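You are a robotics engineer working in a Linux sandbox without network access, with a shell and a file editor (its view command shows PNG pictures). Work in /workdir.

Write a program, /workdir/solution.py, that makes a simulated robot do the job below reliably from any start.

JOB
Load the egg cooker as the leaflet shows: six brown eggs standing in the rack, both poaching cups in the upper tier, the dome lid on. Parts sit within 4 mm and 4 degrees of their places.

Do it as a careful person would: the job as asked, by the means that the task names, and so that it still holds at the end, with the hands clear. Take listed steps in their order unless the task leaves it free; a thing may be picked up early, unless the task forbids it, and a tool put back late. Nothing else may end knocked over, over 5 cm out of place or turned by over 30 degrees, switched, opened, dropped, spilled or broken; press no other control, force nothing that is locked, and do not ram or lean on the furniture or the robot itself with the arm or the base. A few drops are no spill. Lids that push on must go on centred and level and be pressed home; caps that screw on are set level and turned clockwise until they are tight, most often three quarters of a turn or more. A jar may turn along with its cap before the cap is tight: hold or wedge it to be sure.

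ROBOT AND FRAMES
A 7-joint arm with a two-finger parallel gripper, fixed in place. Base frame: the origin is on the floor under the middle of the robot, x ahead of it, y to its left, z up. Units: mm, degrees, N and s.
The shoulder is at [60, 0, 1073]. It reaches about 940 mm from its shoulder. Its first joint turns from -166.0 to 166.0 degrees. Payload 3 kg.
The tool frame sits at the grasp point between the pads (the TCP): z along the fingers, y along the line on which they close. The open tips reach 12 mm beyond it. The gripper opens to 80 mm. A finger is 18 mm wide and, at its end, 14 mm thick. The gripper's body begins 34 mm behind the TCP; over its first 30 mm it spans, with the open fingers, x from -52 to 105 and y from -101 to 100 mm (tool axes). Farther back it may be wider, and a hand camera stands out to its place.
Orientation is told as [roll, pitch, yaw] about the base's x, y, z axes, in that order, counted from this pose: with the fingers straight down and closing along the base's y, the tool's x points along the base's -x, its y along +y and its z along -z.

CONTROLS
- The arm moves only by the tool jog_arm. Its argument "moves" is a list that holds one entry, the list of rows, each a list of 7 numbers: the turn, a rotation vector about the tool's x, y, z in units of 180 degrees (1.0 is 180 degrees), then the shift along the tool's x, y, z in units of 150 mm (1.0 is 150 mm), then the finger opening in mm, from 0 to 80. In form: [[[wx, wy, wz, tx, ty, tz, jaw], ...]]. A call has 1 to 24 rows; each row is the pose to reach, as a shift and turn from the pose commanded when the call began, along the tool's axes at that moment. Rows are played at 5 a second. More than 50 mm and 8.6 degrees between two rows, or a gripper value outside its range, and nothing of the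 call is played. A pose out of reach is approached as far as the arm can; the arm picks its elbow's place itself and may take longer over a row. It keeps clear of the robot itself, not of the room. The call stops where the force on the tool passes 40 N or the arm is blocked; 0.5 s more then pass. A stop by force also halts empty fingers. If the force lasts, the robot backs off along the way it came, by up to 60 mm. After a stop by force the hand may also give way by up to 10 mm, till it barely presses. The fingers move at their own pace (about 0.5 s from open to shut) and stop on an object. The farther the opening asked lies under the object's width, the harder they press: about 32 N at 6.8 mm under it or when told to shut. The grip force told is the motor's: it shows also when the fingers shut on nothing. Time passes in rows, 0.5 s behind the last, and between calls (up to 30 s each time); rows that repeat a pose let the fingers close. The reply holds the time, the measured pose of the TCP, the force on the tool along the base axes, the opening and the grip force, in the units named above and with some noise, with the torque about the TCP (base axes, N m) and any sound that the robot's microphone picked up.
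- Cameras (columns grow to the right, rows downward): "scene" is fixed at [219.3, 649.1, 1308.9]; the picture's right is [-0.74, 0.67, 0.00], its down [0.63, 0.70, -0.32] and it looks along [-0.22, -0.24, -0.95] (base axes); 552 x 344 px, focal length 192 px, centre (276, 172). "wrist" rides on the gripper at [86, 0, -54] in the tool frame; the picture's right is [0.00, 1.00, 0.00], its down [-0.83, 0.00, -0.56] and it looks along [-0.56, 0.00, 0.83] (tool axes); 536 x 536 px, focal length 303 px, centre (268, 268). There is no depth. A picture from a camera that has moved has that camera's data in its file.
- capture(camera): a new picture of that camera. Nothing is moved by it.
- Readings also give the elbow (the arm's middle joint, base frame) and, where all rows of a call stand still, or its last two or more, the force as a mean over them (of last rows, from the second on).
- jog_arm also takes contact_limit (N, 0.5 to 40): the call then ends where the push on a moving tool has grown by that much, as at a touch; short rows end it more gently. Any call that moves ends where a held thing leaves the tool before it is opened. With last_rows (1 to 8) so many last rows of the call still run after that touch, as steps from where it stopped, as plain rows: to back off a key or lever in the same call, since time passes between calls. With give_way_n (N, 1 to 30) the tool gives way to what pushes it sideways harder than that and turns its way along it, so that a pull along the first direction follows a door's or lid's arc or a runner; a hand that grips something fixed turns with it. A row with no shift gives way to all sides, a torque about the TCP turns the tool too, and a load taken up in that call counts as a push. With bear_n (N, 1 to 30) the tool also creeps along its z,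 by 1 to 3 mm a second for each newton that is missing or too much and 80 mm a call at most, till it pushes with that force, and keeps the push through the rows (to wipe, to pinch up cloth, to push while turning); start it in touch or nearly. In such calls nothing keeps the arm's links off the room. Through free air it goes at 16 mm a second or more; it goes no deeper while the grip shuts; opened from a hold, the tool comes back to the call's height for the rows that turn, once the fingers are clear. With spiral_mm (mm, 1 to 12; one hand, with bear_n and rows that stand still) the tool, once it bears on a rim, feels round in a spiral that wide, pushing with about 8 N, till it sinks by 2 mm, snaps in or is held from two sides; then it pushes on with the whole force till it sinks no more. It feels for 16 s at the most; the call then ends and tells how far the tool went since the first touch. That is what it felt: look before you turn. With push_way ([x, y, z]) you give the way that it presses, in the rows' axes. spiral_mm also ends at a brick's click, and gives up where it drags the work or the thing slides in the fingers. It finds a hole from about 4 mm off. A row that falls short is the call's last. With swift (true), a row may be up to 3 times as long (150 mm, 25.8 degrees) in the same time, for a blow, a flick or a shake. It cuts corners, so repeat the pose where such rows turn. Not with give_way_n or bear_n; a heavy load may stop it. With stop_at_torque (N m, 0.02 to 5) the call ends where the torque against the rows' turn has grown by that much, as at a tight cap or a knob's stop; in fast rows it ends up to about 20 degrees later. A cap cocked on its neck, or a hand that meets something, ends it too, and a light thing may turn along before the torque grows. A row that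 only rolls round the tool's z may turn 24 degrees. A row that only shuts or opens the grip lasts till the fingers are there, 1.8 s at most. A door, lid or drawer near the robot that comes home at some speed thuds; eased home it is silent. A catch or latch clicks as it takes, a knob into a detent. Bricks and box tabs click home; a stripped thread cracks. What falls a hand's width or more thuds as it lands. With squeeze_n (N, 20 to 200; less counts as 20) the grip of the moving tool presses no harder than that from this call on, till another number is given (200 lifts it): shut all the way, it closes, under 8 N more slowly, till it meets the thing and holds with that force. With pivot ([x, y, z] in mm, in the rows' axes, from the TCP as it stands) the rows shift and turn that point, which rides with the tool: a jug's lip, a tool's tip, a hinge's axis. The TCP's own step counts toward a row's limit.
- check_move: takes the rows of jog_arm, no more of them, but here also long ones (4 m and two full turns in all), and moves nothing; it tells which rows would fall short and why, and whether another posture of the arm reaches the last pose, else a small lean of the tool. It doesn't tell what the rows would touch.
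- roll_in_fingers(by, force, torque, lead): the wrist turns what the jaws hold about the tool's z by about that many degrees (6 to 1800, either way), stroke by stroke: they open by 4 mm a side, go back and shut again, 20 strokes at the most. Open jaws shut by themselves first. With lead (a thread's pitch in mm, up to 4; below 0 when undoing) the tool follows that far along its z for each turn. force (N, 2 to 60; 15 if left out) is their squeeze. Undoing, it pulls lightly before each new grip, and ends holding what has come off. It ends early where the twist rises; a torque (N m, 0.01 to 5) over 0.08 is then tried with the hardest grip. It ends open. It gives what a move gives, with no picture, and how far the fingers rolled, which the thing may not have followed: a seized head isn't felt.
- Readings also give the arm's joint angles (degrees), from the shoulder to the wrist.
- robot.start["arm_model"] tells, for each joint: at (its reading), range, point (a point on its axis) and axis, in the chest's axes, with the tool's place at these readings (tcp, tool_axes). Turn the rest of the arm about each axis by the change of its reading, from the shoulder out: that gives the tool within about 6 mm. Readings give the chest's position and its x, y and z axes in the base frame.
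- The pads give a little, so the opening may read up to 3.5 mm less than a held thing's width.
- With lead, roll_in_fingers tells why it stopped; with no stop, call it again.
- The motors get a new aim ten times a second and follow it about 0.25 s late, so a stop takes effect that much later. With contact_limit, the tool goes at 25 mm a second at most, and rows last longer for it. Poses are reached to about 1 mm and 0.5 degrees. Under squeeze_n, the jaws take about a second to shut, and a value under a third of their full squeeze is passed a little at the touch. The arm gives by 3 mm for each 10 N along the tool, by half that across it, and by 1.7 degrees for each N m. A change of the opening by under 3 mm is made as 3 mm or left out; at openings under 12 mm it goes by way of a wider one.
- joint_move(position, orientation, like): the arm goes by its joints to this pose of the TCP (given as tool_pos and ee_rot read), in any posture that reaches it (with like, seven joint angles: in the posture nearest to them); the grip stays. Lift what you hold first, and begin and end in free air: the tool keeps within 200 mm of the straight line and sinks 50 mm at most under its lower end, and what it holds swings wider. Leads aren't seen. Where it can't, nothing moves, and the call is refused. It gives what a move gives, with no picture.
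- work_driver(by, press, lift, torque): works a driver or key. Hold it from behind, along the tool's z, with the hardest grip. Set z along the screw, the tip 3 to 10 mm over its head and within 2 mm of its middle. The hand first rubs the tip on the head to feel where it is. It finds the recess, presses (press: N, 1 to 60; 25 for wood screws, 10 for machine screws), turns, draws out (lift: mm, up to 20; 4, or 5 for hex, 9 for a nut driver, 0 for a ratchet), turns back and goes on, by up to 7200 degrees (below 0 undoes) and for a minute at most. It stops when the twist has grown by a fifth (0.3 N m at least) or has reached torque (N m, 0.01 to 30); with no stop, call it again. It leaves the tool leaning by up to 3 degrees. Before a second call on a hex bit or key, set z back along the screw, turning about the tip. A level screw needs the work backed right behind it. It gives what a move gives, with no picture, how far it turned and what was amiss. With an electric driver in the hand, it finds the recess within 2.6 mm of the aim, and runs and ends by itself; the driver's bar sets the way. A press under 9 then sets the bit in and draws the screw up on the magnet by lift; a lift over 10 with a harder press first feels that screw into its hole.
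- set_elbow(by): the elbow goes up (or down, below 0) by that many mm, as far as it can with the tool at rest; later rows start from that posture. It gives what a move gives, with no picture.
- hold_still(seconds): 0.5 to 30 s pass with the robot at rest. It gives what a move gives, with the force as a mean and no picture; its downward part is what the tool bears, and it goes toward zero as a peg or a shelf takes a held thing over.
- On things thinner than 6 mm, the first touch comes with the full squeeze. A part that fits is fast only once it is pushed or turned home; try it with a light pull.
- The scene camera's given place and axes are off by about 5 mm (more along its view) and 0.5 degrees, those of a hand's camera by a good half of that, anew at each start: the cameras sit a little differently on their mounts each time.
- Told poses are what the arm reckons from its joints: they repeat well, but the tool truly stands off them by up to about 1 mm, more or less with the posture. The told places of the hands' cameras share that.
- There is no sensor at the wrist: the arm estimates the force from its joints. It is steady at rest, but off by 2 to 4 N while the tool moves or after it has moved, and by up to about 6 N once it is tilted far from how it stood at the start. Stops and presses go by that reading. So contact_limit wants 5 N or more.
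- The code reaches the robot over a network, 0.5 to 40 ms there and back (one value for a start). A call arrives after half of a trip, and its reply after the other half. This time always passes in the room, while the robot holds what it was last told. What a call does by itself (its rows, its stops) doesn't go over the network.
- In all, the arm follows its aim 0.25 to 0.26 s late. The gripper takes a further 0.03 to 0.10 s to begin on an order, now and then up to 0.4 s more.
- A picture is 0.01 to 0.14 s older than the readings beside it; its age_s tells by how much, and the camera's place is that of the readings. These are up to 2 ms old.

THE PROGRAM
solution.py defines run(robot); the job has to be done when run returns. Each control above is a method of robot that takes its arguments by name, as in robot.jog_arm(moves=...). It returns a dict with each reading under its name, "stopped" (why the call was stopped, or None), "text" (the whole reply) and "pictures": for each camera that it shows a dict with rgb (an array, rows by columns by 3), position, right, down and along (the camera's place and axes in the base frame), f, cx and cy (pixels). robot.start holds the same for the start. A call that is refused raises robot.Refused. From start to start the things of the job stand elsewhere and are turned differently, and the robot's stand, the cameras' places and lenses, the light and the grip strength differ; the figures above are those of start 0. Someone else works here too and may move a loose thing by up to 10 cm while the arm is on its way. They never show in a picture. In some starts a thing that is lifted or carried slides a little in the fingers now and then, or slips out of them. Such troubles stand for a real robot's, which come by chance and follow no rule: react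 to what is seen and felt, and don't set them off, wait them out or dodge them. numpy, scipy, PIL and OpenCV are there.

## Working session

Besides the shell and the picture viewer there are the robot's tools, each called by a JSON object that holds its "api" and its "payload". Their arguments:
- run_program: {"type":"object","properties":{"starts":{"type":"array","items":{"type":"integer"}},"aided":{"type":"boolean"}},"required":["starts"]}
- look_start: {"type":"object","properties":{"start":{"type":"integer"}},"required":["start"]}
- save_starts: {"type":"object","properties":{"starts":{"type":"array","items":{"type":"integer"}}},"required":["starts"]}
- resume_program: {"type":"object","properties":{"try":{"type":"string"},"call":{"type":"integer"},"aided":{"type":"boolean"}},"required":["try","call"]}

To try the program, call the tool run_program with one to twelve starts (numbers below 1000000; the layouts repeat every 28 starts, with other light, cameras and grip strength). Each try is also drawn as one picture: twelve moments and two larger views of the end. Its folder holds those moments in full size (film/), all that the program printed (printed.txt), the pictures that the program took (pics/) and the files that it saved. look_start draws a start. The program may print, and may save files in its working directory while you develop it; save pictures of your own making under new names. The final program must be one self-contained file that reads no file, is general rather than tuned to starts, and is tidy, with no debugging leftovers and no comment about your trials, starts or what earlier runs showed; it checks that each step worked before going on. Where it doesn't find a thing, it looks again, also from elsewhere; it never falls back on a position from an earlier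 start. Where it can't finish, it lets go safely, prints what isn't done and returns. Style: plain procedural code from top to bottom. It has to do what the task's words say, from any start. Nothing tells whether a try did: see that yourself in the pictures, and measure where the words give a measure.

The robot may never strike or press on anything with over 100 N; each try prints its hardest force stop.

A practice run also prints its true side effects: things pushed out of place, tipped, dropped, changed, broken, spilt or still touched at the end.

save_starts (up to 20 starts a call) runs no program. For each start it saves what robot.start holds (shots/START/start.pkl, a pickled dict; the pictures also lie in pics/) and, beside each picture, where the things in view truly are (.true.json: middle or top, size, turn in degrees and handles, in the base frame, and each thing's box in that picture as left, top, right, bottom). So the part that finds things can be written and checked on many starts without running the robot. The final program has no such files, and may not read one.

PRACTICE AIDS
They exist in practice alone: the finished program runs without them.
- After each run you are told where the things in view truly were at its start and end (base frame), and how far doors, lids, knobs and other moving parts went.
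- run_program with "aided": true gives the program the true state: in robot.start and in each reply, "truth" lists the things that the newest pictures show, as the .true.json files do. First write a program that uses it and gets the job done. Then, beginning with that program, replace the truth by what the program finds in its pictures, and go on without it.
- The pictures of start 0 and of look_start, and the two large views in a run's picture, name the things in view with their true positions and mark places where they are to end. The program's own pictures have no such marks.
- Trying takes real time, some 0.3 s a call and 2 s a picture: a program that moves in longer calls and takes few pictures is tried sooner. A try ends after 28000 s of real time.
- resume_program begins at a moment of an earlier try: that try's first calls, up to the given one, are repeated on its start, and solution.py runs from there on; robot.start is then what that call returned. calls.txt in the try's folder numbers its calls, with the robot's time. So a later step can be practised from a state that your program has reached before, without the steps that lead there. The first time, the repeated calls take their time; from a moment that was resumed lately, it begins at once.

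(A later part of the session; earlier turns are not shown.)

```bash
cd /workdir && cat dev/p3_find.py dev/p4_move.py
```

```text
# ---------------------------------------------------------------- finding things

def new_thing(kind, pose, known=False):
    """slot is the bearing of its seat on the part under it, once it has been put there."""
    return SimpleNamespace(kind=kind, pose=pose, known=known, slot=None)


def the(kind):
    return next(thing for thing in state.things if thing.kind == kind)


def loose(kind):
    return [thing for thing in state.things if thing.kind == kind and thing.slot is None]


def slopes(kind, shot, blur):
    """The rise of a kind's tone to the right and downward, and where the picture is clear."""
    level = cv2.GaussianBlur(tone(kind, shot.rgb), (0, 0), blur)
    down, right = np.gradient(level * blur)
    return np.dstack([right, down, shot.clear])


def edge_scores(kind, shot, slope, points, axes, holes):
    """How well a part's outline lies on edges if it stands at each of these nearby points."""
    eye, view = camera(shot)
    rim, normals = outline(kind, (points.mean(0), axes), eye, holes)
    every = 1 if holes else max(len(rim) // 40, 1)
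    across = unit((normals[::every] @ axes.T @ view)[:, :2])
    pixels = project(shot, points[:, None] + rim[::every] @ axes.T)
    pixels = np.rint(np.clip(pixels, 0, np.array(slope.shape[1::-1]) - 1)).astype(int)
    seen = slope[pixels[..., 1], pixels[..., 0]]
    drop = np.tanh(-(seen[..., :2] * across).sum(-1) / 0.04) * seen[..., 2]
    return drop.sum(1) / np.maximum(seen[..., 2].sum(1), 0.7 * len(across))


def candidates(kind, shot, centre, radius, most):
    """The likeliest upright poses of a part within a radius of the centre, at its height."""
    kind = "knob" if kind == "lid" else kind
    pixel = np.linalg.norm(camera(shot)[0] - centre) / shot.focal
    step = max(2.5 * pixel, 2.0)
    slope = slopes(kind, shot, 0.7 * step / pixel)
    offsets = np.arange(-radius, radius + step, step)
    grid = centre + np.dstack(np.meshgrid(offsets, offsets, 0))
    scores = np.zeros(grid.shape[:2])
    for i in range(0, len(offsets), 24):
        for j in range(0, len(offsets), 24):
            tile = grid[i:i + 24, j:j + 24]
            scores[i:i + 24, j:j + 24] = edge_scores(
                kind, shot, slope, tile.reshape(-1, 3), UPRIGHT, False).reshape(tile.shape[:2])
    peaks = (scores == maximum_filter(scores, int(30 / step))) & (scores > 0.25)
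    poses = []
    for point in grid[peaks][np.argsort(-scores[peaks])[:most]]:
        yaw = max(range(0, REPEAT.get(kind, 1), 3),
                  key=lambda a: edge_scores(kind, shot, slope, point[None], yawed(a), True)[0])
        poses.append((point, yawed(yaw)))
    return poses


def right_colour(kind, pose, shot):
    """Eggs are brown, cups yellow and the lid's knob is teal; the others go by their shape."""
    if kind not in ("egg", "cup", "lid"):
        return True
    height = {"egg": 3, "cup": 24, "lid": 75}[kind]
    spots = pose[0] + height * pose[1][:, 2] + 10 * heading(np.arange(0, 360, 20))
    red, green, blue = np.median(sample(shot.rgb, project(shot, spots)), 0)
    if kind == "lid":
        return green > 1.1 * red
    hue = (green - blue) / max(red - blue, 1)
    return red > 1.3 * blue and (0.555 < hue < 1 if kind == "cup" else 0.15 < hue < 0.555)


def find(kind, shot, centre, radius):
    """The poses of all parts of a kind that show near the centre, the clearest first."""
    found = []
    for pose in candidates(kind, shot, centre, radius, COUNT.get(kind, 1) + 4):
        if right_colour(kind, pose, shot):
            slack = (10, 10, 10, 2, 2, 5) if kind in REPEAT else (10, 10, 1, 0.3, 0.3, 1)
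            found.append(fit(new_thing(kind, pose), [shot], slack))
    poses = []
    for pose, share in sorted(found, key=lambda result: -result[1]):
        if share > SURE[kind] and all(apart(pose[0], other[0]) > 35 for other in poses):
            poses.append(pose)
    return poses


def note_places(kind, poses):
    """Give the loose things of a kind the nearest of these poses; return those that got one."""
    seated = [t for t in state.things if t.kind == kind and t.slot is not None]
    poses = [pose for pose in poses if all(apart(pose[0], t.pose[0]) > 25 for t in seated)]
    things, noted = loose(kind), []
    costs = np.array([[apart(t.pose[0], pose[0]) ** 2 for pose in poses] for t in things])
    pairs = dict(zip(*linear_sum_assignment(costs.reshape(len(things), len(poses)))[::-1]))
    for k, pose in enumerate(poses):
        if k in pairs:
            things[pairs[k]].pose = pose
            noted.append(things[pairs[k]])
        elif len(seated) + len(loose(kind)) < COUNT[kind]:
            state.things.append(new_thing(kind, pose, known=True))
            noted.append(state.things[-1])
    return noted


def best_fit(thing, shots, starts, slack, reach):
    """Fit from one starting pose after the other, till the outline lies well."""
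    best = (thing.pose, 0.0)
    for pose in starts:
        best = max(best, fit(thing, shots, slack, reach, pose), key=lambda result: result[1])
        if best[1] > SURE[thing.kind] + 0.25:
            break
    return best


def spot_base(shot):
    """The cooker's base in a picture, at whatever height it stands, and how well it fits."""
    teal = (tone("base", shot.rgb) > 0.12) & (shot.clear > 0)
    boxes = cv2.connectedComponentsWithStats(teal.astype(np.uint8))[2][1:]
    best = (None, 0.0)
    for left, top, width, height, _ in sorted(boxes, key=lambda box: -box[4])[:3]:
        for drop in 150 * 1.1 ** np.arange(18):
            z = camera(shot)[0][2] - drop
            centre = ground_point(shot, np.array([left + width / 2, top + height / 2]), z) - 60 * UP
            size = 190 * shot.focal / np.linalg.norm(centre - camera(shot)[0])
            if 0.6 < max(width, height) / size < 1.7:
                for pose in candidates("base", shot, centre, 60, 1):
                    result = fit(new_thing("base", pose), [shot], (30, 30, 30, 0.3, 0.3, 1))
                    best = max(best, result, key=lambda r: r[1])
    return best


def lamp_bearing(shot, base):
    """The bearing of the orange lamp on the base's wall, or None if it doesn't show."""
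    angles = np.arange(0, 360, 0.25)
    wall = base + 93 * heading(angles)
    pixels = project(shot, wall + np.arange(18, 37)[:, None, None] * UP)
    shows = (heading(angles) * unit(camera(shot)[0] - wall)).sum(1) > 0.35
    orange = uniform_filter1d(-tone("base", sample(shot.rgb, pixels)), 5, axis=0)
    middle = uniform_filter1d(orange, 24, mode="wrap")
    contrast = middle - np.maximum(np.roll(middle, 40, 1), np.roll(middle, -40, 1))
    contrast *= shows & (sample(shot.clear, pixels) > 0.5) & (middle > 0.05)
    row, column = np.unravel_index(contrast.argmax(), contrast.shape)
    if contrast[row, column] < 0.2:
        return None
    near = np.arange(-32, 33)
    profile = orange[row].take(column + near, mode="wrap")
    weight = np.clip(profile - middle[row, column] + 0.7 * contrast[row, column],
                     0, 0.4 * contrast[row, column])
    return angles[column] + 0.25 * (weight @ near) / weight.sum()


# ---------------------------------------------------------------- moving

def tool_pose():
    turned = Rotation.from_euler("xyz", state.reading["ee_rot"], degrees=True).as_matrix()
    return np.array(state.reading["tool_pos"], float), turned @ HAND_DOWN


def azimuth(point):
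    return bearing(point - state.shoulder)


def hand_axes(outward, lean, spin):
    """Fingers leaning toward a bearing; at a spin of 180 the camera is on that side."""
    return yawed(outward) @ turn((0, -lean, 0)) @ yawed(spin) @ HAND_DOWN


def lean_and_spin(pose):
    """The hand's lean as a rotation vector, and its spin counted from the way out of the arm."""
    lean = tilt_of(pose[1] @ HAND_DOWN)
    yaw = yaw_of(turn(-lean) @ pose[1] @ HAND_DOWN)
    return lean, wrapped(yaw - azimuth(pose[0]) - 47) + 47


def reachable(pose):
    wrist = pose[0] - 207 * pose[1][:, 2] - state.shoulder
    along = wrist @ pose[1][:, 2]
    stretch = np.hypot(along, np.linalg.norm(wrist - along * pose[1][:, 2]) - 88)
    return stretch < 714 and -105 < lean_and_spin(pose)[1] < 200


def hand_points(opening):
    """Points on the fingers and on the front of the gripper's body, in the tool's frame."""
    fingers = [(x, side * (opening / 2 + y), z) for side in (-1, 1) for x in (-9, 0, 9)
               for y, z in ((0, 12), (7, 12), (14.5, 12), (0, -4), (14.5, -4), (20.5, -12), (26.5, -20))]
    body = [(x, y, -34) for x in (-40, 0, 50, 100) for y in range(-100, 101, 25)]
    return np.array(fingers + body)


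def rings(but):
    """The rings of all things but one: x, y, height, inner radius, outer radius."""
    return np.array([(*(thing.pose[0] + height * thing.pose[1][:, 2]), inner, outer)
                     for thing in state.things if thing is not but
                     for height, inner, outer in BULK[thing.kind]]).reshape(-1, 5)


def safe_level(start, goal):
    """The height at which the hand and its load clear everything between two poses."""
    near = rings(state.held)
    way = (goal[0] - start[0])[:2]
    share = np.clip((near[:, :2] - start[0][:2]) @ way / (way @ way + 1), 0, 1)
    off = np.linalg.norm(start[0][:2] + share[:, None] * way - near[:, :2], axis=1)
    top = near[off < near[:, 4] + 150, 2].max(initial=state.table + 60)
    hang = max(-(hand_points(80) @ axes[2]).min() for axes in (start[1], goal[1]))
    if state.held:
        hang = max(hang, -(start[1] @ state.grip[0])[2] + (28 if state.held.kind == "egg" else 0))
    return top + hang + 16


def line(start, goal, step=40):
    """Poses from start to goal in steps that a row can take, within the wrist's range."""
    (lean_a, spin_a), (lean_b, spin_b) = lean_and_spin(start), lean_and_spin(goal)
    yaw_a, yaw_b = spin_a + azimuth(start[0]), spin_b + azimuth(goal[0])
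    turning = np.hypot(yaw_b - yaw_a, np.linalg.norm(lean_b - lean_a))
    count = int(max(np.linalg.norm(goal[0] - start[0]) / step, turning / 6.5)) + 1
    return [(start[0] + s * (goal[0] - start[0]),
             turn(lean_a + s * (lean_b - lean_a)) @ yawed(yaw_a + s * (yaw_b - yaw_a)) @ HAND_DOWN)
            for s in np.arange(1, count + 1) / count]


def follow(poses, **options):
    """Play the poses as rows. Returns True if a touch or a force ended the move."""
    for first in range(0, len(poses), 20):
        start, chunk = state.aim, poses[first:first + 20]
        steps = [joined(inverse(start), pose) for pose in chunk]
        rows = [[*map(float, turn_of(axes) / 180), *map(float, shift / 150), float(state.jaw)]
                for shift, axes in steps]
        state.reading = state.robot.jog_arm(moves=[rows], **options)
        stopped, measured = state.reading["stopped"], tool_pose()
        state.aim = chunk[-1]
        if stopped and "row's line" in stopped and "contact_limit" in options:
            way = unit(chunk[-1][0] - chunk[0][0])
            state.aim = chunk[-1][0] + way * (way @ (measured[0] - chunk[-1][0])), chunk[-1][1]
        elif stopped or np.linalg.norm(measured[0] - state.aim[0]) > 4:
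            state.aim = measured
        if state.held and state.reading["finger_gap"] < GRIPS[state.held.kind].width - 7:
            raise Slipped
        if stopped:
            return True
    return False


def travel(goal):
    """Go to a pose, over everything that stands on the way, and come to rest there."""
    for _ in range(3):
        corners = [state.aim, goal]
        turning = np.linalg.norm(turn_of(goal[1] @ state.aim[1].T))
        if apart(state.aim[0], goal[0]) > 8 or turning > 10:
            level = safe_level(state.aim, goal)
            corners[1:1] = [raised(pose, level - pose[0][2]) for pose in corners if pose[0][2] < level]
        poses = []
        for start, end in zip(corners, corners[1:]):
            poses += line(start, end) + [end]
        if follow(poses + [goal]):
            follow(line(state.aim, raised(state.aim, 40), 10))
        elif np.linalg.norm(tool_pose()[0] - goal[0]) < 4:
            return
    raise Stuck("the hand can't get to where it should be")


def lower(goal, beyond, force):
    """Come straight down on a pose till something is touched; returns the height left over it."""
    follow(line(state.aim, (at_height(goal[0], state.aim[0][2]), goal[1])))
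    near = raised(goal, 9)
    poses = line(state.aim, near, 5) + line(near, raised(goal, -beyond), 3)
    follow(poses + poses[-1:] * 2, contact_limit=force)
    return tool_pose()[0][2] - goal[0][2]


def set_fingers(opening, **options):
    state.jaw = opening
    follow([state.aim] * (4 if opening else 6), **options)


def rise(height):
    start = raised(state.aim, 15)
    follow(line(state.aim, start, 5) + line(start, raised(state.aim, height), 20))


def snap():
    picture = state.robot.capture(camera="wrist")["pictures"]["wrist"]
    return make_shot(picture, tool_pose(), state.reading["finger_gap"])


def look_from(pose):
    """A picture from this pose of the hand, or from as near to it as the arm gets."""
    for _ in range(30):
        if not reachable(pose):
            pose = pose[0] - 10 * heading(azimuth(pose[0])), pose[1]
    travel(pose)
    return snap()


def look_at(point, distance, axes):
    return look_from((point - axes @ (distance * CAMERA_AXES[:, 2] + CAMERA_PLACE), axes))
```

```bash
cd /workdir && cat dev/p5_job.py dev/tail.py dev/build.sh dev/lib.py
```

```text
# ---------------------------------------------------------------- looking round

def find_base():
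    """Find the cooker's base in the first pictures, or else by looking round, and look at it."""
    pictures = state.robot.start["pictures"]
    shots = [make_shot(pictures["scene"]),
             make_shot(pictures["wrist"], tool_pose(), state.reading["finger_gap"])]
    home = state.aim[0]
    state.table = home[2] - 200
    for swing, spin in ((0, 180), (-20, 180), (-20, 90), (0, 0), (-45, 180), (15, 180)):
        pose, share = max((spot_base(shot) for shot in shots), key=lambda result: result[1])
        if share > SURE["base"]:
            state.table = pose[0][2]
            shot = look_at(pose[0], 400, hand_axes(azimuth(pose[0]), 34, 180))
            pose, share = spot_base(shot)
            if share > SURE["base"]:
                state.things.append(new_thing("base", pose, known=True))
                state.table = pose[0][2]
                return shot
        point = state.shoulder + yawed(swing) @ (home - state.shoulder)
        shots = [look_from((point, hand_axes(azimuth(point), 34, spin)))]
    raise Stuck("the cooker's base was not found")


def survey(kinds):
    """Look over the table on both sides of the cooker till all loose parts of these kinds show."""
    base = the("base").pose[0]
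    found = {kind: [] for kind in kinds}
    for swing, lean, spin in ((20, 34, 180), (-24, 34, 180), (0, 34, 180), (20, 10, 90), (-24, 10, 90),
                              (-24, 0, -90), (20, 0, -90), (0, 0, 0), (0, 0, 180)):
        point = at_height(state.shoulder + yawed(swing) @ (base - state.shoulder), state.table + 290)
        shot = look_from((point - 30 * heading(azimuth(point)), hand_axes(azimuth(point), lean, spin)))
        middle = ground_point(shot, shot.centre - (0, 40), state.table)
        for kind in kinds:
            seated = [t.pose for t in state.things if t.kind == kind and t.slot is not None]
            for pose in find(kind, shot, at_height(middle, resting_height(kind)), 300):
                if all(apart(pose[0], other[0]) > 30 for other in found[kind] + seated):
                    found[kind].append(pose)
            if len(found[kind]) + len(seated) >= COUNT[kind]:
                kinds = [other for other in kinds if other != kind]
        if not kinds:
            break
    for kind, poses in found.items():
        noted = note_places(kind, poses)
        state.things = [t for t in state.things if t.kind != kind or t.slot is not None
                        or any(t is other for other in noted)]


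def resting_height(kind):
    """About the height of a part's origin while it waits on a board, an egg in its holder."""
    return state.table + (43 if kind == "egg" else 8)


def look_at_lamp(side):
    return look_at(the("base").pose[0] + 30 * UP, 250, hand_axes(side + 180, 25, 0))


def read_lamp():
    """The base's yaw, from the lamp on its wall; the rack and the tier are lined up with it."""
    base = the("base")
    for swing in (0, 45, -45, 90, -90):
        side = azimuth(base.pose[0]) + 180 + swing
        lamp = lamp_bearing(look_at_lamp(side), base.pose[0])
        if lamp is not None and abs(wrapped(lamp - side)) > 12 and abs(wrapped(lamp - side + swing)) < 90:
            lamp = lamp_bearing(look_at_lamp(lamp), base.pose[0])
        if lamp is not None:
            base.pose = base.pose[0], yawed(lamp + 90)
            return
    raise Stuck("the lamp that tells the base's front was not found")


def calibrate(far):
    """Fit the mount of the hand's camera and the base's place to views from all round."""
    base = the("base")
    for _ in range(3):
        over = base.pose[0] + 115 * UP
        shots = [look_from((over, hand_axes(azimuth(over), lean, spin)))
                 for lean, spin in ((30, 180), (0, 180), (0, 90), (0, 0), (0, -90))]
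        slack = (10, 10, 10, 0.01, 0.01, 0.01)
        rough, _ = fit(base, [far] + shots, slack, 25, calibrate=True)
        pose, share = fit(base, [far] + shots, slack, 25, rough, calibrate=True)
        if share > SURE["base"]:
            base.pose, state.table = pose, pose[0][2]
            return
        state.mount = np.zeros(6)
        far = look_at(base.pose[0], 400, hand_axes(azimuth(base.pose[0]), 34, 180))
        base.pose = spot_base(far)[0] or base.pose
    raise Stuck("the views of the base don't agree")


# ---------------------------------------------------------------- choosing grips

def seat(kind, slot):
    support, offset, height = SEATS[kind]
    point, yaw = the(support).pose[0], yaw_of(the(support).pose[1])
    return point + offset * heading(yaw + slot) + height * UP, yawed(yaw)


def misfit(thing):
    """How far a thing is from its seat: mm and degrees."""
    point, axes = seat(thing.kind, thing.slot)
    angle = np.linalg.norm(tilt_of(thing.pose[1]))
    if thing.kind in REPEAT:
        angle = np.hypot(angle, wrapped(yaw_of(thing.pose[1]) - yaw_of(axes), REPEAT[thing.kind]))
    return np.linalg.norm(thing.pose[0] - point), angle


def crowding(tool, opening, near):
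    """A cost that grows quickly as the hand in this pose comes close to the rings."""
    points = tool[0] + hand_points(opening) @ tool[1].T
    radius = np.linalg.norm(points[:, None, :2] - near[:, :2], axis=-1)
    aside = np.maximum(radius - near[:, 4], near[:, 3] - radius)
    room = np.maximum(aside, points[:, None, 2] - near[:, 2]).min(1)
    return np.exp(-np.maximum(room, -15) / 2.5).sum()


def best_tool(options, thing, opening):
    """The index of the reachable pose that keeps clearest of other things and suits the arm."""
    near, costs = rings(thing), []
    for tool in options:
        lean, spin = lean_and_spin(tool)
        size = np.linalg.norm(lean)
        awkward = abs(wrapped(bearing(lean) + 90 - azimuth(tool[0]))) * size / 34 + size * 3
        cost = crowding(tool, opening, near) + 0.02 * awkward + 0.001 * abs(spin - 45)
        costs.append(cost if reachable(tool) and reachable(raised(tool, 50)) else np.inf)
    if min(costs) == np.inf:
        raise Stuck(f"the arm can't reach there with the {thing.kind}")
    return int(np.argmin(costs))


def opening_for(thing):
    grip = GRIPS[thing.kind]
    return grip.narrow if apart(thing.pose[0], the("base").pose[0]) < 90 else grip.wide


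def grip_point(thing, slot):
    """An egg that goes between two others is held higher, to keep the fingers over the rim."""
    height = GRIPS[thing.kind].height
    if thing.kind == "egg":
        taken = {t.slot for t in state.things if t.kind == "egg"}
        height += 4.5 * ({(slot - 60) % 360, (slot + 60) % 360} <= taken)
    return thing.pose[0] + height * thing.pose[1][:, 2]


def grasp_pose(thing, slot, hold):
    tilt = tilt_of(thing.pose[1])
    return grip_point(thing, slot), turn(tilt) @ hand_axes(*hold, 180)


def choose_hold(thing, slot):
    """The bearing and the lean of the hand with which to take a thing."""
    holds = [(outward, lean) for lean in GRIPS[thing.kind].leans for outward in range(0, 360, 5)]
    options = [grasp_pose(thing, slot, hold) for hold in holds]
    return holds[best_tool(options, thing, opening_for(thing))]


# ---------------------------------------------------------------- taking and putting

def pick_out(thing, shot):
    """Bring a thing's pose up to date from one picture; False if it doesn't show there."""
    if thing.slot is not None:
        pose, share = fit(thing, [shot], (3, 3, 2, 3, 3, 3), 10)
        if share > SURE[thing.kind]:
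            thing.pose = pose
        return True
    noted = note_places(thing.kind, find(thing.kind, shot, thing.pose[0], 140))
    return any(thing is other for other in noted)


def study(thing, slot):
    """Measure a thing from two sides and stay over it. Returns the hold, or None if it's gone."""
    for _ in range(3):
        state.jaw = opening_for(thing)
        point, axes = grasp_pose(thing, slot, choose_hold(thing, slot))
        spin = lean_and_spin((point, axes))[1]
        aside = (point + 100 * UP, axes @ yawed(90 if spin > 45 else -90))
        shots = [look_from(aside)]
        if not pick_out(thing, shots[0]):
            return None
        if apart(thing.pose[0], point) > 40:
            continue
        hold = choose_hold(thing, slot)
        shots.append(look_from(raised(grasp_pose(thing, slot, hold), 50)))
        starts = [raised(thing.pose, height) for height in (0, -7, 7)]
        pose, share = best_fit(thing, shots, starts, (8, 8, 8, 4, 4, 5), 12)
        if share > SURE[thing.kind]:
            thing.pose = pose
            return hold
    return None


def take(thing, slot, hold):
    grip, grasp = GRIPS[thing.kind], grasp_pose(thing, slot, hold)
    if lower(grasp, 0, 8) > 3:
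        raise Slipped
    set_fingers(0, squeeze_n=grip.squeeze)
    if abs(state.reading["finger_gap"] - grip.width) > 4:
        raise Slipped
    state.held, state.grip = thing, joined(inverse(tool_pose()), thing.pose)
    thing.slot = None
    rise(40)


def check_grip(shot):
    """Measure how the part sits in the fingers; it may have slid or swung between the pads."""
    thing, tool = state.held, shot.tool
    starts = [joined(tool, joined((np.zeros(3), turn((0, swing, 0))), state.grip))
              for swing in (0, 7, -7, 14, -14)]
    starts = [raised(pose, -drop) for pose in starts for drop in (0, 5)]
    slack = (3, 3, 3, 3, 3, 3)
    if thing.kind == "egg":
        starts, slack = starts[:2], (0.1, 0.1, 3, 0.05, 0.05, 1)
    pose, share = best_fit(thing, [shot], starts, slack, 12)
    if share > SURE[thing.kind]:
        state.grip = joined(inverse(tool), pose)


def check_support(kind, shot):
    """Measure the part that the held one goes on; False if it isn't seen where it was."""
    support = the(SEATS[kind][0])
    pose, share = fit(support, [shot], (3, 3, 0.1, 0.01, 0.01, 1), 6)
    if share > SURE[support.kind]:
        support.pose = pose
    return share > SURE[support.kind]


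def put(thing, slot):
    """Set the held part on its seat and let go."""
    grip = GRIPS[thing.kind]

    def tool_for(angle):
        point, axes = seat(thing.kind, slot)
        return joined((point, axes @ yawed(angle)), inverse(state.grip))

    angles = range(0, 360, REPEAT.get(thing.kind, 3))
    angle = angles[best_tool([tool_for(a) for a in angles], thing, grip.narrow)]
    for _ in range(6):
        goal = tool_for(angle)
        travel(raised(goal, grip.hover))
        shot = snap()
        check_grip(shot)
        check_support(thing.kind, shot)
        change = joined(inverse(goal), tool_for(angle))
        if np.linalg.norm(change[0]) > 3 or np.linalg.norm(turn_of(change[1])) > 3:
            continue
        if lower(tool_for(angle), 7, 6) < 3:
            break
    else:
        raise Stuck(f"the {thing.kind} doesn't go into its seat")
    thing.pose, thing.slot = joined(tool_pose(), state.grip), slot
    state.held = None
    set_fingers(grip.narrow)
    rise(50)


def install(kind, slot):
    """Bring a part of this kind to its seat, and see that it sits there."""
    thing, puts = None, 0
    for _ in range(10):
        if thing is None:
            if not loose(kind):
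                survey([kind])
            if not loose(kind):
                raise Stuck(f"no {kind} was found")
            thing = min(loose(kind), key=lambda t: apart(t.pose[0], the("base").pose[0]))
        hold = study(thing, slot)
        if hold is None:
            thing.slot, thing = None, None
            survey([kind])
            continue
        if thing.slot is not None and max(misfit(thing)) < min(2 + 0.6 * puts, 4):
            return
        opening = opening_for(thing)
        try:
            take(thing, slot, hold)
            put(thing, slot)
            puts += 1
        except Slipped:
            state.held, thing.slot = None, None
            set_fingers(opening)
            rise(60)
    raise Stuck(f"the {kind} could not be seated")


def run(robot):
    state.robot, state.reading, state.jaw = robot, robot.start, 80
    state.aim, state.mount, state.things, state.held = tool_pose(), np.zeros(6), [], None
    state.shoulder = np.add(robot.start["chest position"], robot.start["arm_model"]["point"][1])
    steps = [("rack", 0), *(("egg", slot) for slot in range(0, 360, 60)),
             ("tier", 0), ("cup", 0), ("cup", 180), ("lid", 0)]
    try:
        far = find_base()
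        survey(list(COUNT))
        calibrate(far)
        read_lamp()
        while steps:
            install(*steps[0])
            steps.pop(0)
        print("The egg cooker is loaded.")
    except (Stuck, robot.Refused) as trouble:
        print(f"Stopped: {trouble}. Not done: {', '.join(kind for kind, _ in steps)}.")
    rise(80)


# ================= development logging
import pickle as _pk, traceback as _tb, time as _time
_L = SimpleNamespace(truth=[], f=None, n=0, rec=[], last={})
_NAME = {"base": "base", "rack": "rack", "egg": "brown", "tier": "tier", "cup": "cup", "lid": "lid"}
_MID = {"base": 30, "rack": 25.5, "egg": 0, "tier": 53.5, "cup": 14.5, "lid": 41}
def _log(*a):
    print("%6.1f #%d" % (state.reading["time_s"], _L.n), *a, file=_L.f, flush=True)
def _f(p): return "[%.1f %.1f %.1f] yaw %.1f tilt(%.1f %.1f)" % (*p[0], yaw_of(p[1]), *np.degrees(np.arcsin(p[1][:2, 2])))
def _vs(kind, pose):
    mid = pose[0] + _MID[kind] * pose[1][:, 2]
    c = [t for t in _L.truth if _NAME[kind] in t["name"] and "leaflet" not in t["name"]]
    if not c: return _f(pose)
    t = min(c, key=lambda t: np.linalg.norm(mid - t["centre"]))
    return _f(pose) + " ERR (%.1f %.1f %.1f) yaw %s truetilt %s" % (*(mid - t["centre"]), "%.1f" % wrapped(yaw_of(pose[1]) - t["yaw"], REPEAT.get(kind, 360)) if kind in ("rack", "tier", "base") else "-", t["tilt"])
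class _R:
    def __init__(s, r): s.r = r; s.start = r.start; s.Refused = r.Refused
    def capture(s, **k):
        r = s.r.capture(**k); _L.n += 1
        t = r.get("truth", []); _L.truth = t["things"] if isinstance(t, dict) else t
        _L.rec.append(dict(n=_L.n, tool=tool_pose(), gap=state.reading["finger_gap"], truth=_L.truth, mount=state.mount.copy(),
             things=[(t.kind, t.pose, t.slot, t is state.held) for t in state.things], grip=getattr(state, "grip", None)))
        for x in _L.truth:
            old = _L.last.setdefault(x["name"], [])
            d = min([np.linalg.norm(np.subtract(y, x["centre"])) for y in old] + [1e4])
            if d > 3:
                old.append(x["centre"])
                if 1e4 > d > 6 and _L.n > 1 and len(old) > (6 if "brown" in x["name"] else 2 if "cup" in x["name"] else 1) and apart(x["centre"], state.aim[0]) > 12 and x["centre"][2] < 805: _log("MOVED?", x["name"], x["centre"], x["yaw"], x["tilt"], round(d))
        return r
    def jog_arm(s, **k):
        r = s.r.jog_arm(**k)
        if r["stopped"] and "as much as was asked" not in r["stopped"]: _log("STOP", r["stopped"][:110], r["tool_pos"], r["finger_gap"], r["wrist_force"])
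        if "sound" in r["text"].lower() or "heard" in r["text"].lower(): _log("SOUND", [l for l in r["text"].split("\n") if "sound" in l.lower() or "heard" in l.lower()])
        return r
    def __getattr__(s, n): return getattr(s.r, n)
def _wrap(name, after):
    old = globals()[name]
    def new(*a, **k):
        try: r = old(*a, **k)
        except Slipped: 
            _log("SLIPPED in", name, state.reading["tool_pos"], state.reading["finger_gap"]); raise
        after(r, *a, **k); return r
    globals()[name] = new
def _bf(r, *a, **k): _L.share = r[1]
_wrap("best_fit", _bf)
_wrap("survey", lambda r, kinds: _log("survey", kinds, [(t.kind, t.pose[0].round().tolist()) for t in state.things if t.kind in kinds]))
_wrap("calibrate", lambda r, *a: _log("calib", state.mount.round(2), _vs("base", the("base").pose)))
_wrap("read_lamp", lambda r: _log("lamp", _vs("base", the("base").pose)))
_wrap("study", lambda r, t, s: _log("study", t.kind, s, r, _vs(t.kind, t.pose), "share %.2f" % getattr(_L, "share", 0), "" if t.slot is None else "MISFIT %.1f %.1f" % misfit(t)))
_wrap("check_grip", lambda r, shot: _log("  grip", state.held.kind, state.grip[0].round(1), _vs(state.held.kind, joined(shot.tool, state.grip)), "share %.2f" % _L.share, "gap", state.reading["finger_gap"]))
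_wrap("check_support", lambda r, kind, shot: _log("  support", r, _vs(SEATS[kind][0], the(SEATS[kind][0]).pose)))
_wrap("lower", lambda r, goal, beyond, force: _log("  lower %.1f" % r, (tool_pose()[0] - goal[0]).round(1), state.reading["wrist_force"], "spin %.0f" % lean_and_spin(goal)[1]))
_wrap("take", lambda r, *a: None)
_wrap("put", lambda r, *a: None)
_run = run
def run(robot):
    _L.f = open("log.txt", "w"); t0 = _time.process_time()
    try: _run(_R(robot))
    except Exception: print(_tb.format_exc()[-700:])
    _log("end cpu %.0f" % (_time.process_time() - t0))
    _pk.dump(_L.rec, open("rec.pkl", "wb"))
#!/bin/bash
cd /workdir; cat dev/p[1-9]_*.py > solution.py
[ "$1" = final ] || cat dev/tail.py >> solution.py
python -c "import ast;ast.parse(open('solution.py').read())" && wc -l solution.py
import glob, json, re, ast, os, pickle, time
for f in sorted(glob.glob('/workdir/dev/p[1-9]_*.py')): exec(compile(open(f).read(),f,'exec'))
np.set_printoptions(suppress=True,linewidth=170)
state.mount=np.zeros(6); state.things=[]; state.held=None
def rundir(run): return glob.glob(f'/workdir/runs/{run}*')[0]
def toolpose(d):
    R=np.array([d['right'],d['down'],d['along']]).T@CAMERA_AXES.T; return np.array(d['position'])-R@CAMERA_PLACE,R
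def loadf(f,gap=80):
    d=json.load(open(f[:-4]+'.json')); d['rgb']=cv2.imread(f)[:,:,::-1].copy()
    s=make_shot(d,toolpose(d),gap) if 'wrist' in f else make_shot(d); s.raw=d['rgb']; s.n=os.path.basename(f)[:3]; return s
def load(run,n,gap=80,cam='wrist'): return loadf(f'{rundir(run)}/pics/{n:03d}_{cam}.png',gap)
def nums(run): return sorted(int(os.path.basename(f)[:3]) for f in glob.glob(rundir(run)+'/pics/*_wrist.png'))
def P(x,y,z,a=0): return np.array([x,y,z],float),yawed(a)
def fmt(r):
    p,s=r if np.ndim(r[1])==0 else (r,0)
    if p is None: return 'None'
    t=p[1][:,2]
    return '[%.1f %.1f %.1f] yaw %.1f tilt (%.1f %.1f) share %.2f'%(*p[0],yaw_of(p[1]),np.degrees(np.arcsin(t[0])),np.degrees(np.arcsin(t[1])),s)
def draw(shot,items,sc=1.5):
    im=cv2.resize(shot.raw[:,:,::-1],None,fx=sc,fy=sc,interpolation=cv2.INTER_CUBIC)
    cl=cv2.resize(shot.clear,im.shape[1::-1]); im[cv2.Canny(cl*255,10,20)>0]=(255,0,255)
    for th,pose in items:
        if isinstance(th,str): th=new_thing(th,pose)
        m=match_edges(th,pose,shot,2); pts,_=outline(th.kind,pose,camera(shot)[0]); w=pose[0]+pts@pose[1].T; h=hidden(th,shot,w)
        for u,hh in zip(project(shot,w),h): cv2.circle(im,tuple(int(x) for x in np.clip((u+.5)*sc,-9,3000)),1,(255,80,0) if hh else (0,0,255),-1)
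        u=project(shot,pose[0]+m.points@pose[1].T); ok=np.abs(((u-m.edges)*m.across).sum(1))<1
        for q in u[ok]: cv2.circle(im,tuple(int(x) for x in (q+.5)*sc),1,(0,255,0),-1)
    cv2.putText(im,str(shot.n),(5,18),0,.6,(0,255,255),2)
    return im
def sheet(ims,cols,out='/workdir/dev/m.png'):
    h=max(i.shape[0] for i in ims);w=max(i.shape[1] for i in ims)
    ims=[cv2.copyMakeBorder(i,0,h-i.shape[0],0,w-i.shape[1],0) for i in ims]
    while len(ims)%cols: ims.append(np.zeros_like(ims[0]))
    cv2.imwrite(out,np.vstack([np.hstack(ims[i:i+cols]) for i in range(0,len(ims),cols)]))
```

```bash
cd /workdir && cat runs/011_start1/log.txt | cut -c1-190
```

```text
  21.6 #3 survey ['rack', 'egg', 'tier', 'cup', 'lid'] [('rack', [284.0, 850.0, 743.0]), ('egg', [212.0, 696.0, 776.0]), ('egg', [126.0, 786.0, 776.0]), ('egg', [169.0, 741.0, 776.0]), ('egg
  44.2 #8 calib [ 1.05  1.82 -4.34  0.26 -0.26  0.04] [360.5 582.1 739.3] yaw -0.0 tilt(-0.0 -0.0) ERR (-0.5 0.1 -0.7) yaw 42.0 truetilt 0
  51.4 #10 lamp [360.5 582.1 739.3] yaw -41.7 tilt(0.0 0.0) ERR (-0.5 0.1 -0.7) yaw 0.3 truetilt 0
  63.0 #12 study rack 0 (75, 34) [283.2 850.0 748.0] yaw 25.6 tilt(0.1 -0.2) ERR (0.3 -0.1 0.5) yaw -0.4 truetilt 0 share 0.98 
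  67.7 #12   lower -0.1 [ 0.1 -0.  -0.1] [1.3, -0.9, 0.6] spin 180
  74.9 #13   grip rack [-18.5  -0.1  27.6] [360.7 581.9 810.2] yaw 18.6 tilt(-0.0 -0.1) ERR (-0.3 -0.1 -0.3) yaw -0.4 truetilt 0 share 0.87 gap 11.6
  74.9 #13   support True [360.8 582.5 739.3] yaw -41.7 tilt(-0.0 -0.0) ERR (-0.2 0.5 -0.7) yaw 0.3 truetilt 0
  78.3 #13   lower 0.6 [-0.4  0.6  0.6] [0.5, -1.0, 1.7] spin 185
  90.8 #15 study rack 0 (60, 34) [360.3 583.2 784.1] yaw 18.0 tilt(-0.0 -0.2) ERR (0.3 0.1 0.6) yaw 0.0 truetilt 0 share 0.71 MISFIT 1.1 0.4
 101.4 #17 study egg 0 (275, 0) [211.7 696.1 781.8] yaw 0.0 tilt(1.2 2.0) ERR (-0.3 0.1 -1.2) yaw - truetilt 2 share 0.88 
 105.7 #17   lower -0.2 [-0.2  0.3 -0.2] [2.4, 0.8, -1.5] spin 17
 114.2 #18   grip egg [ 0.3 -0.2  0.3] [410.2 599.5 831.9] yaw -75.0 tilt(0.0 -0.0) ERR (1.2 -0.5 -1.1) yaw - truetilt 1 share 0.79 gap 39.6
 114.2 #18   support True [360.6 583.2 784.0] yaw 18.1 tilt(-0.0 -0.2) ERR (0.6 0.1 0.5) yaw 0.1 truetilt 0
 117.8 #18   lower -1.0 [ 0.4  0.6 -1. ] [0.5, 0.0, 1.5] spin -40
 130.0 #20 study egg 0 (15, 0) [410.0 599.7 807.4] yaw -75.0 tilt(1.8 0.2) ERR (1.0 -0.3 0.4) yaw - truetilt 1 share 0.88 MISFIT 0.6 1.8
 138.1 #22 study egg 60 (305, 0) [166.8 652.4 782.5] yaw 0.0 tilt(1.1 0.8) ERR (-0.2 -0.6 -0.5) yaw - truetilt 2 share 0.95 
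 142.3 #22   lower -0.0 [-0.3  0.3 -0. ] [1.4, 0.4, -0.5] spin 44
 149.8 #23   grip egg [ 0.3 -0.2  1. ] [371.6 634.1 831.8] yaw -26.9 tilt(-0.1 -0.0) ERR (0.6 0.1 -0.2) yaw - truetilt 2 share 0.57 gap 39.9
 149.8 #23   support True [360.6 583.7 783.9] yaw 18.1 tilt(-0.0 -0.2) ERR (0.6 -0.4 0.4) yaw 0.1 truetilt 0
 153.3 #23   lower -0.4 [-0.3  0.4 -0.4] [-0.9, -0.5, -0.1] spin 34
 165.7 #25 study egg 60 (275, 0) [371.2 634.9 806.4] yaw -26.9 tilt(1.5 -0.0) ERR (0.2 -0.1 -0.6) yaw - truetilt 1 share 0.81 MISFIT 0.6 1.5
 173.7 #27 study egg 120 (0, 0) [168.6 740.2 782.7] yaw 0.0 tilt(2.2 2.3) ERR (0.6 0.2 -0.3) yaw - truetilt 2 share 0.94 
 177.9 #27   lower -0.1 [-0.2  0.5 -0.1] [2.3, 0.9, 0.5] spin 98
 185.0 #28   grip egg [0.1 0.5 0.8] [321.9 618.4 832.4] yaw -23.9 tilt(-0.2 -0.1) ERR (-0.1 -0.6 0.4) yaw - truetilt 2 share 0.45 gap 39.3
 185.0 #28   support True [360.1 583.8 783.9] yaw 18.0 tilt(-0.0 -0.2) ERR (0.1 -0.3 0.4) yaw -0.0 truetilt 0
 188.4 #28   lower 1.9 [-0.1  0.4  1.9] [-0.6, -0.8, -0.1] spin 89
 200.5 #30 study egg 120 (160, 0) [320.5 616.5 806.7] yaw -24.0 tilt(-9.0 -11.9) ERR (-0.5 0.5 -0.3) yaw - truetilt 16 share 0.85 MISFIT 2.3 15.0
 205.0 #30   lower 1.9 [-0.3  0.6  1.9] [2.0, 0.3, 2.1] spin -87
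 217.1 #31   grip egg [-0.2 -0.8  3.4] [321.4 619.7 831.0] yaw 155.6 tilt(0.2 0.1) ERR (0.4 0.7 -1.0) yaw - truetilt 4 share 0.56 gap 39.6
 217.1 #31   support True [360.5 584.0 783.8] yaw 17.5 tilt(-0.0 -0.2) ERR (-0.5 -0.1 0.3) yaw -0.5 truetilt 0
 220.5 #31   lower -0.5 [ 0.1  1.  -0.5] [-0.5, -0.4, 0.3] spin 92
 232.9 #33 study egg 120 (335, 0) [321.7 619.7 807.5] yaw 155.6 tilt(-2.1 3.3) ERR (-0.3 -0.3 0.5) yaw - truetilt 3 share 0.82 MISFIT 1.1 3.9
 237.4 #33   lower -0.0 [ 0.   0.7 -0. ] [1.8, -0.2, 0.8] spin 88
 242.5 #34   grip egg [0.3 0.5 1.8] [321.9 619.6 830.8] yaw 155.6 tilt(0.1 0.1) ERR (-0.1 -0.4 -0.2) yaw - truetilt 1 share 0.62 gap 39.6
 242.5 #34   support True [360.4 583.8 783.8] yaw 17.6 tilt(-0.0 -0.2) ERR (0.4 -0.3 0.3) yaw -0.4 truetilt 0
 245.9 #34   lower -0.3 [ 0.1  0.4 -0.3] [0.1, -0.8, 0.8] spin 88
 258.1 #36 study egg 120 (340, 0) [322.1 619.0 807.0] yaw 155.6 tilt(0.3 -1.0) ERR (0.1 -0.0 -0.0) yaw - truetilt 2 share 0.90 MISFIT 0.2 1.0
 269.1 #38 study egg 180 (310, 0) [123.8 698.2 782.3] yaw -0.0 tilt(0.8 1.5) ERR (-0.2 0.2 -0.7) yaw - truetilt 2 share 0.88 
 273.4 #38   lower 0.2 [0.1 0.8 0.2] [1.9, -0.4, 1.7] spin 45
 283.0 #39   grip egg [0.5 0.5 0.7] [311.0 568.5 832.3] yaw -93.3 tilt(0.1 0.3) ERR (-0.0 0.5 -0.7) yaw - truetilt 1 share 0.52 gap 40.3
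 283.0 #39   support True [360.7 583.7 783.8] yaw 17.7 tilt(-0.0 -0.2) ERR (-0.3 -0.4 0.3) yaw -0.3 truetilt 0
 286.6 #39   lower 0.0 [-0.4  0.7  0. ] [1.7, -0.8, 0.3] spin -30
 298.6 #41 study egg 180 (215, 0) [311.0 568.0 807.1] yaw -93.3 tilt(-1.8 -1.9) ERR (0.0 0.0 0.1) yaw - truetilt 1 share 0.88 MISFIT 0.4 2.6
 303.0 #41   lower 0.1 [-0.4  0.3  0.1] [2.1, -0.2, -1.8] spin -31
 307.9 #42   grip egg [-0.2 -0.5  2.3] [311.0 568.2 830.3] yaw -93.3 tilt(0.1 0.4) ERR (1.0 -0.8 -1.7) yaw - truetilt 3 share 0.69 gap 40.3
 307.9 #42   support True [360.0 583.3 783.8] yaw 17.1 tilt(-0.0 -0.2) ERR (-0.0 -0.8 0.3) yaw 0.1 truetilt 0
 311.3 #42   lower -0.5 [ 0.4  0.7 -0.5] [0.2, -1.2, 0.5] spin -32
 323.5 #44 study egg 180 (215, 0) [310.1 568.5 807.7] yaw -93.8 tilt(0.3 -0.7) ERR (0.1 -0.5 0.7) yaw - truetilt 3 share 0.87 MISFIT 1.1 0.8
 332.5 #46 study egg 240 (25, 0) [125.3 786.2 782.7] yaw 0.0 tilt(0.2 1.0) ERR (0.3 0.2 -0.3) yaw - truetilt 1 share 0.95 
 336.8 #46   lower -0.8 [-0.5  0.1 -0.8] [1.9, 1.4, 0.4] spin 120
 346.8 #47   grip egg [0.3 0.2 0.7] [348.4 533.1 830.6] yaw -109.2 tilt(0.0 0.1) ERR (-0.6 0.1 -0.4) yaw - truetilt 0 share 0.71 gap 39.6
 346.8 #47   support True [360.0 583.3 783.7] yaw 16.9 tilt(-0.0 -0.2) ERR (-0.0 -0.7 0.2) yaw -0.1 truetilt 0
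 350.4 #47   lower -0.1 [-0.4  0.  -0.1] [0.5, 0.1, 1.3] spin 34
 362.6 #49 study egg 240 (275, 0) [348.2 532.7 807.2] yaw -109.1 tilt(1.4 -3.4) ERR (0.2 -0.3 0.2) yaw - truetilt 1 share 0.93 MISFIT 0.5 3.6
 367.1 #49   lower -0.6 [-0.8  0.5 -0.6] [1.3, -0.7, -0.1] spin 33
 372.1 #50   grip egg [ 0.4 -0.6  0.8] [347.5 532.9 830.5] yaw -109.3 tilt(-0.2 0.0) ERR (0.5 -0.1 -0.5) yaw - truetilt 4 share 0.91 gap 39.3
 372.1 #50   support True [359.7 583.1 783.7] yaw 16.6 tilt(-0.0 -0.2) ERR (0.7 0.0 0.2) yaw -0.4 truetilt 0
 375.4 #50   lower 0.1 [0.1 0.5 0.1] [0.5, 1.1, 1.4] spin 33
 387.6 #52 study egg 240 (275, 0) [347.4 532.9 807.8] yaw -109.3 tilt(2.1 0.5) ERR (0.4 -0.1 0.8) yaw - truetilt 4 share 0.88 MISFIT 1.1 2.2
 396.3 #54 study egg 300 (315, 0) [81.2 743.4 781.8] yaw 0.0 tilt(1.9 2.0) ERR (0.2 0.4 -1.2) yaw - truetilt 2 share 0.82 
 400.8 #54   lower 0.2 [-0.4  0.7  0.2] [-0.7, -1.5, -0.7] spin 47
 409.1 #55   grip egg [0.8 0.3 4.2] [396.6 547.6 832.3] yaw 67.5 tilt(-0.1 0.4) ERR (0.6 -0.4 -0.7) yaw - truetilt 2 share 0.62 gap 40.3
 409.1 #55   support True [359.7 582.9 783.7] yaw 16.6 tilt(-0.0 -0.2) ERR (0.7 -0.2 0.2) yaw -0.4 truetilt 0
 412.7 #55   lower 0.6 [0.2 0.7 0.6] [1.1, 1.0, 1.2] spin 144
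 425.2 #57 study egg 300 (200, 0) [397.1 546.1 807.1] yaw 67.6 tilt(-2.4 -7.4) ERR (0.1 0.1 0.1) yaw - truetilt 8 share 0.89 MISFIT 1.2 7.8
 429.4 #57   lower -0.2 [-0.3  0.1 -0.2] [1.3, -0.9, -0.4] spin -38
 434.8 #58   grip egg [-0.4  0.1  6.3] [397.2 547.1 831.0] yaw 70.6 tilt(0.3 0.2) ERR (0.2 0.1 -1.0) yaw - truetilt 1 share 0.74 gap 39.9
 434.8 #58   support True [359.8 583.1 783.7] yaw 16.5 tilt(-0.0 -0.2) ERR (0.8 0.1 0.2) yaw -0.5 truetilt 0
 438.2 #58   lower -0.8 [ 0.2  0.3 -0.8] [0.3, -0.2, 0.7] spin -35
 450.7 #60 study egg 300 (205, 0) [397.8 547.5 807.1] yaw 70.6 tilt(0.1 -0.5) ERR (0.8 -0.5 0.1) yaw - truetilt 1 share 0.89 MISFIT 0.5 0.5
 456.9 #61 study tier 0 None [486.5 382.9 743.2] yaw 152.0 tilt(-0.3 0.3) ERR (1.3 0.2 -4.3) yaw -0.0 truetilt 0 share 0.89 
 468.2 #63 survey ['tier'] [('tier', [486.0, 383.0, 747.0])]
 479.2 #65 study tier 0 (40, 34) [485.5 383.0 747.2] yaw 151.9 tilt(-0.1 -0.1) ERR (0.4 -0.1 -0.3) yaw -0.1 truetilt 0 share 0.94 
 483.9 #65   lower 0.7 [-0.4  0.3  0.7] [2.6, 0.5, 1.9] spin 178
 490.9 #66   grip tier [-51.7  -0.2  78.9] [360.7 584.0 850.9] yaw 138.5 tilt(-0.5 -0.0) ERR (0.2 -0.1 -1.6) yaw -0.5 truetilt 0 share 0.89 gap 11.9
 490.9 #66   support False [360.8 582.5 739.3] yaw -41.7 tilt(-0.0 -0.0) ERR (-0.2 0.5 -0.7) yaw 0.3 truetilt 0
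 495.7 #66   lower 0.0 [-0.4  0.9  0. ] [-0.4, -0.5, -1.6] spin 143
 506.6 #68 study tier 0 (60, 34) [360.6 583.4 791.5] yaw 138.5 tilt(0.1 -0.0) ERR (0.7 -0.6 -0.0) yaw -0.5 truetilt 0 share 0.80 MISFIT 1.0 0.2
 522.3 #70 study cup 0 (255, 0) [647.9 313.8 748.1] yaw -0.0 tilt(0.4 0.8) ERR (0.0 -0.0 0.6) yaw - truetilt 0 share 0.98 
 526.3 #70   lower 0.7 [-0.7 -0.4  0.7] [1.2, -0.7, 0.9] spin 47
 535.0 #71   grip cup [-1.6 -0.3 31.7] [326.1 613.7 879.0] yaw 63.4 tilt(0.6 -0.3) ERR (-0.7 0.7 -0.5) yaw - truetilt 1 share 0.95 gap 56.4
 535.0 #71   support True [360.3 583.5 791.4] yaw 138.6 tilt(0.1 -0.0) ERR (0.4 -0.5 -0.1) yaw -0.4 truetilt 0
 538.8 #71   lower -0.6 [ 0.   0.7 -0.6] [1.0, -0.5, 0.5] spin 72
 552.3 #73 study cup 0 (340, 0) [327.3 612.5 845.9] yaw 63.2 tilt(0.8 0.0) ERR (-0.5 0.5 0.4) yaw - truetilt 0 share 0.84 MISFIT 0.6 0.8
 561.9 #75 study cup 180 (250, 0) [573.3 246.9 747.8] yaw -0.0 tilt(1.0 0.5) ERR (-0.4 0.0 0.3) yaw - truetilt 0 share 0.98 
 566.0 #75   lower 1.0 [-1.   0.6  1. ] [1.1, -0.1, 1.3] spin 44
 574.5 #76   grip cup [-1.9 -0.6 32.1] [390.6 556.0 879.3] yaw 60.3 tilt(0.4 -1.1) ERR (-0.3 0.7 -2.2) yaw - truetilt 1 share 0.86 gap 57.1
 574.5 #76   support False [360.3 583.5 791.4] yaw 138.6 tilt(0.1 -0.0) ERR (0.4 -0.5 -0.1) yaw -0.4 truetilt 0
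 578.1 #76   lower -0.9 [-0.4  0.5 -0.9] [0.4, 1.2, 1.0] spin 72
 590.6 #78 study cup 180 (325, 0) [394.0 553.6 845.8] yaw 60.3 tilt(-1.0 1.0) ERR (-0.3 -0.2 0.3) yaw - truetilt 0 share 0.89 MISFIT 1.2 1.5
 599.0 #80 study lid 0 (40, 25) [639.5 521.8 748.0] yaw -0.0 tilt(0.4 0.2) ERR (-0.2 -0.1 0.0) yaw - truetilt 0 share 0.58 
 603.4 #80   lower -0.0 [-0.2  0.8 -0. ] [1.8, -0.4, 1.6] spin 178
 611.1 #81   grip lid [-32.9  -0.4  69.7] [358.4 584.4 909.5] yaw 24.3 tilt(-0.2 -0.5) ERR (0.2 -1.0 -2.5) yaw - truetilt 0 share 0.64 gap 31.0
 611.1 #81   support True [360.3 583.7 791.4] yaw 138.5 tilt(0.1 -0.0) ERR (0.4 -0.3 -0.1) yaw -0.5 truetilt 0
 615.6 #81   lower -1.3 [-0.4  0.7 -1.3] [1.0, -1.4, 0.6] spin 182
 628.0 #83 study lid 0 (60, 25) [359.7 585.9 861.3] yaw 24.3 tilt(0.4 -0.1) ERR (-0.1 -0.1 -0.7) yaw - truetilt 0 share 0.41 MISFIT 2.3 0.4
 631.1 #83 end cpu 53
```

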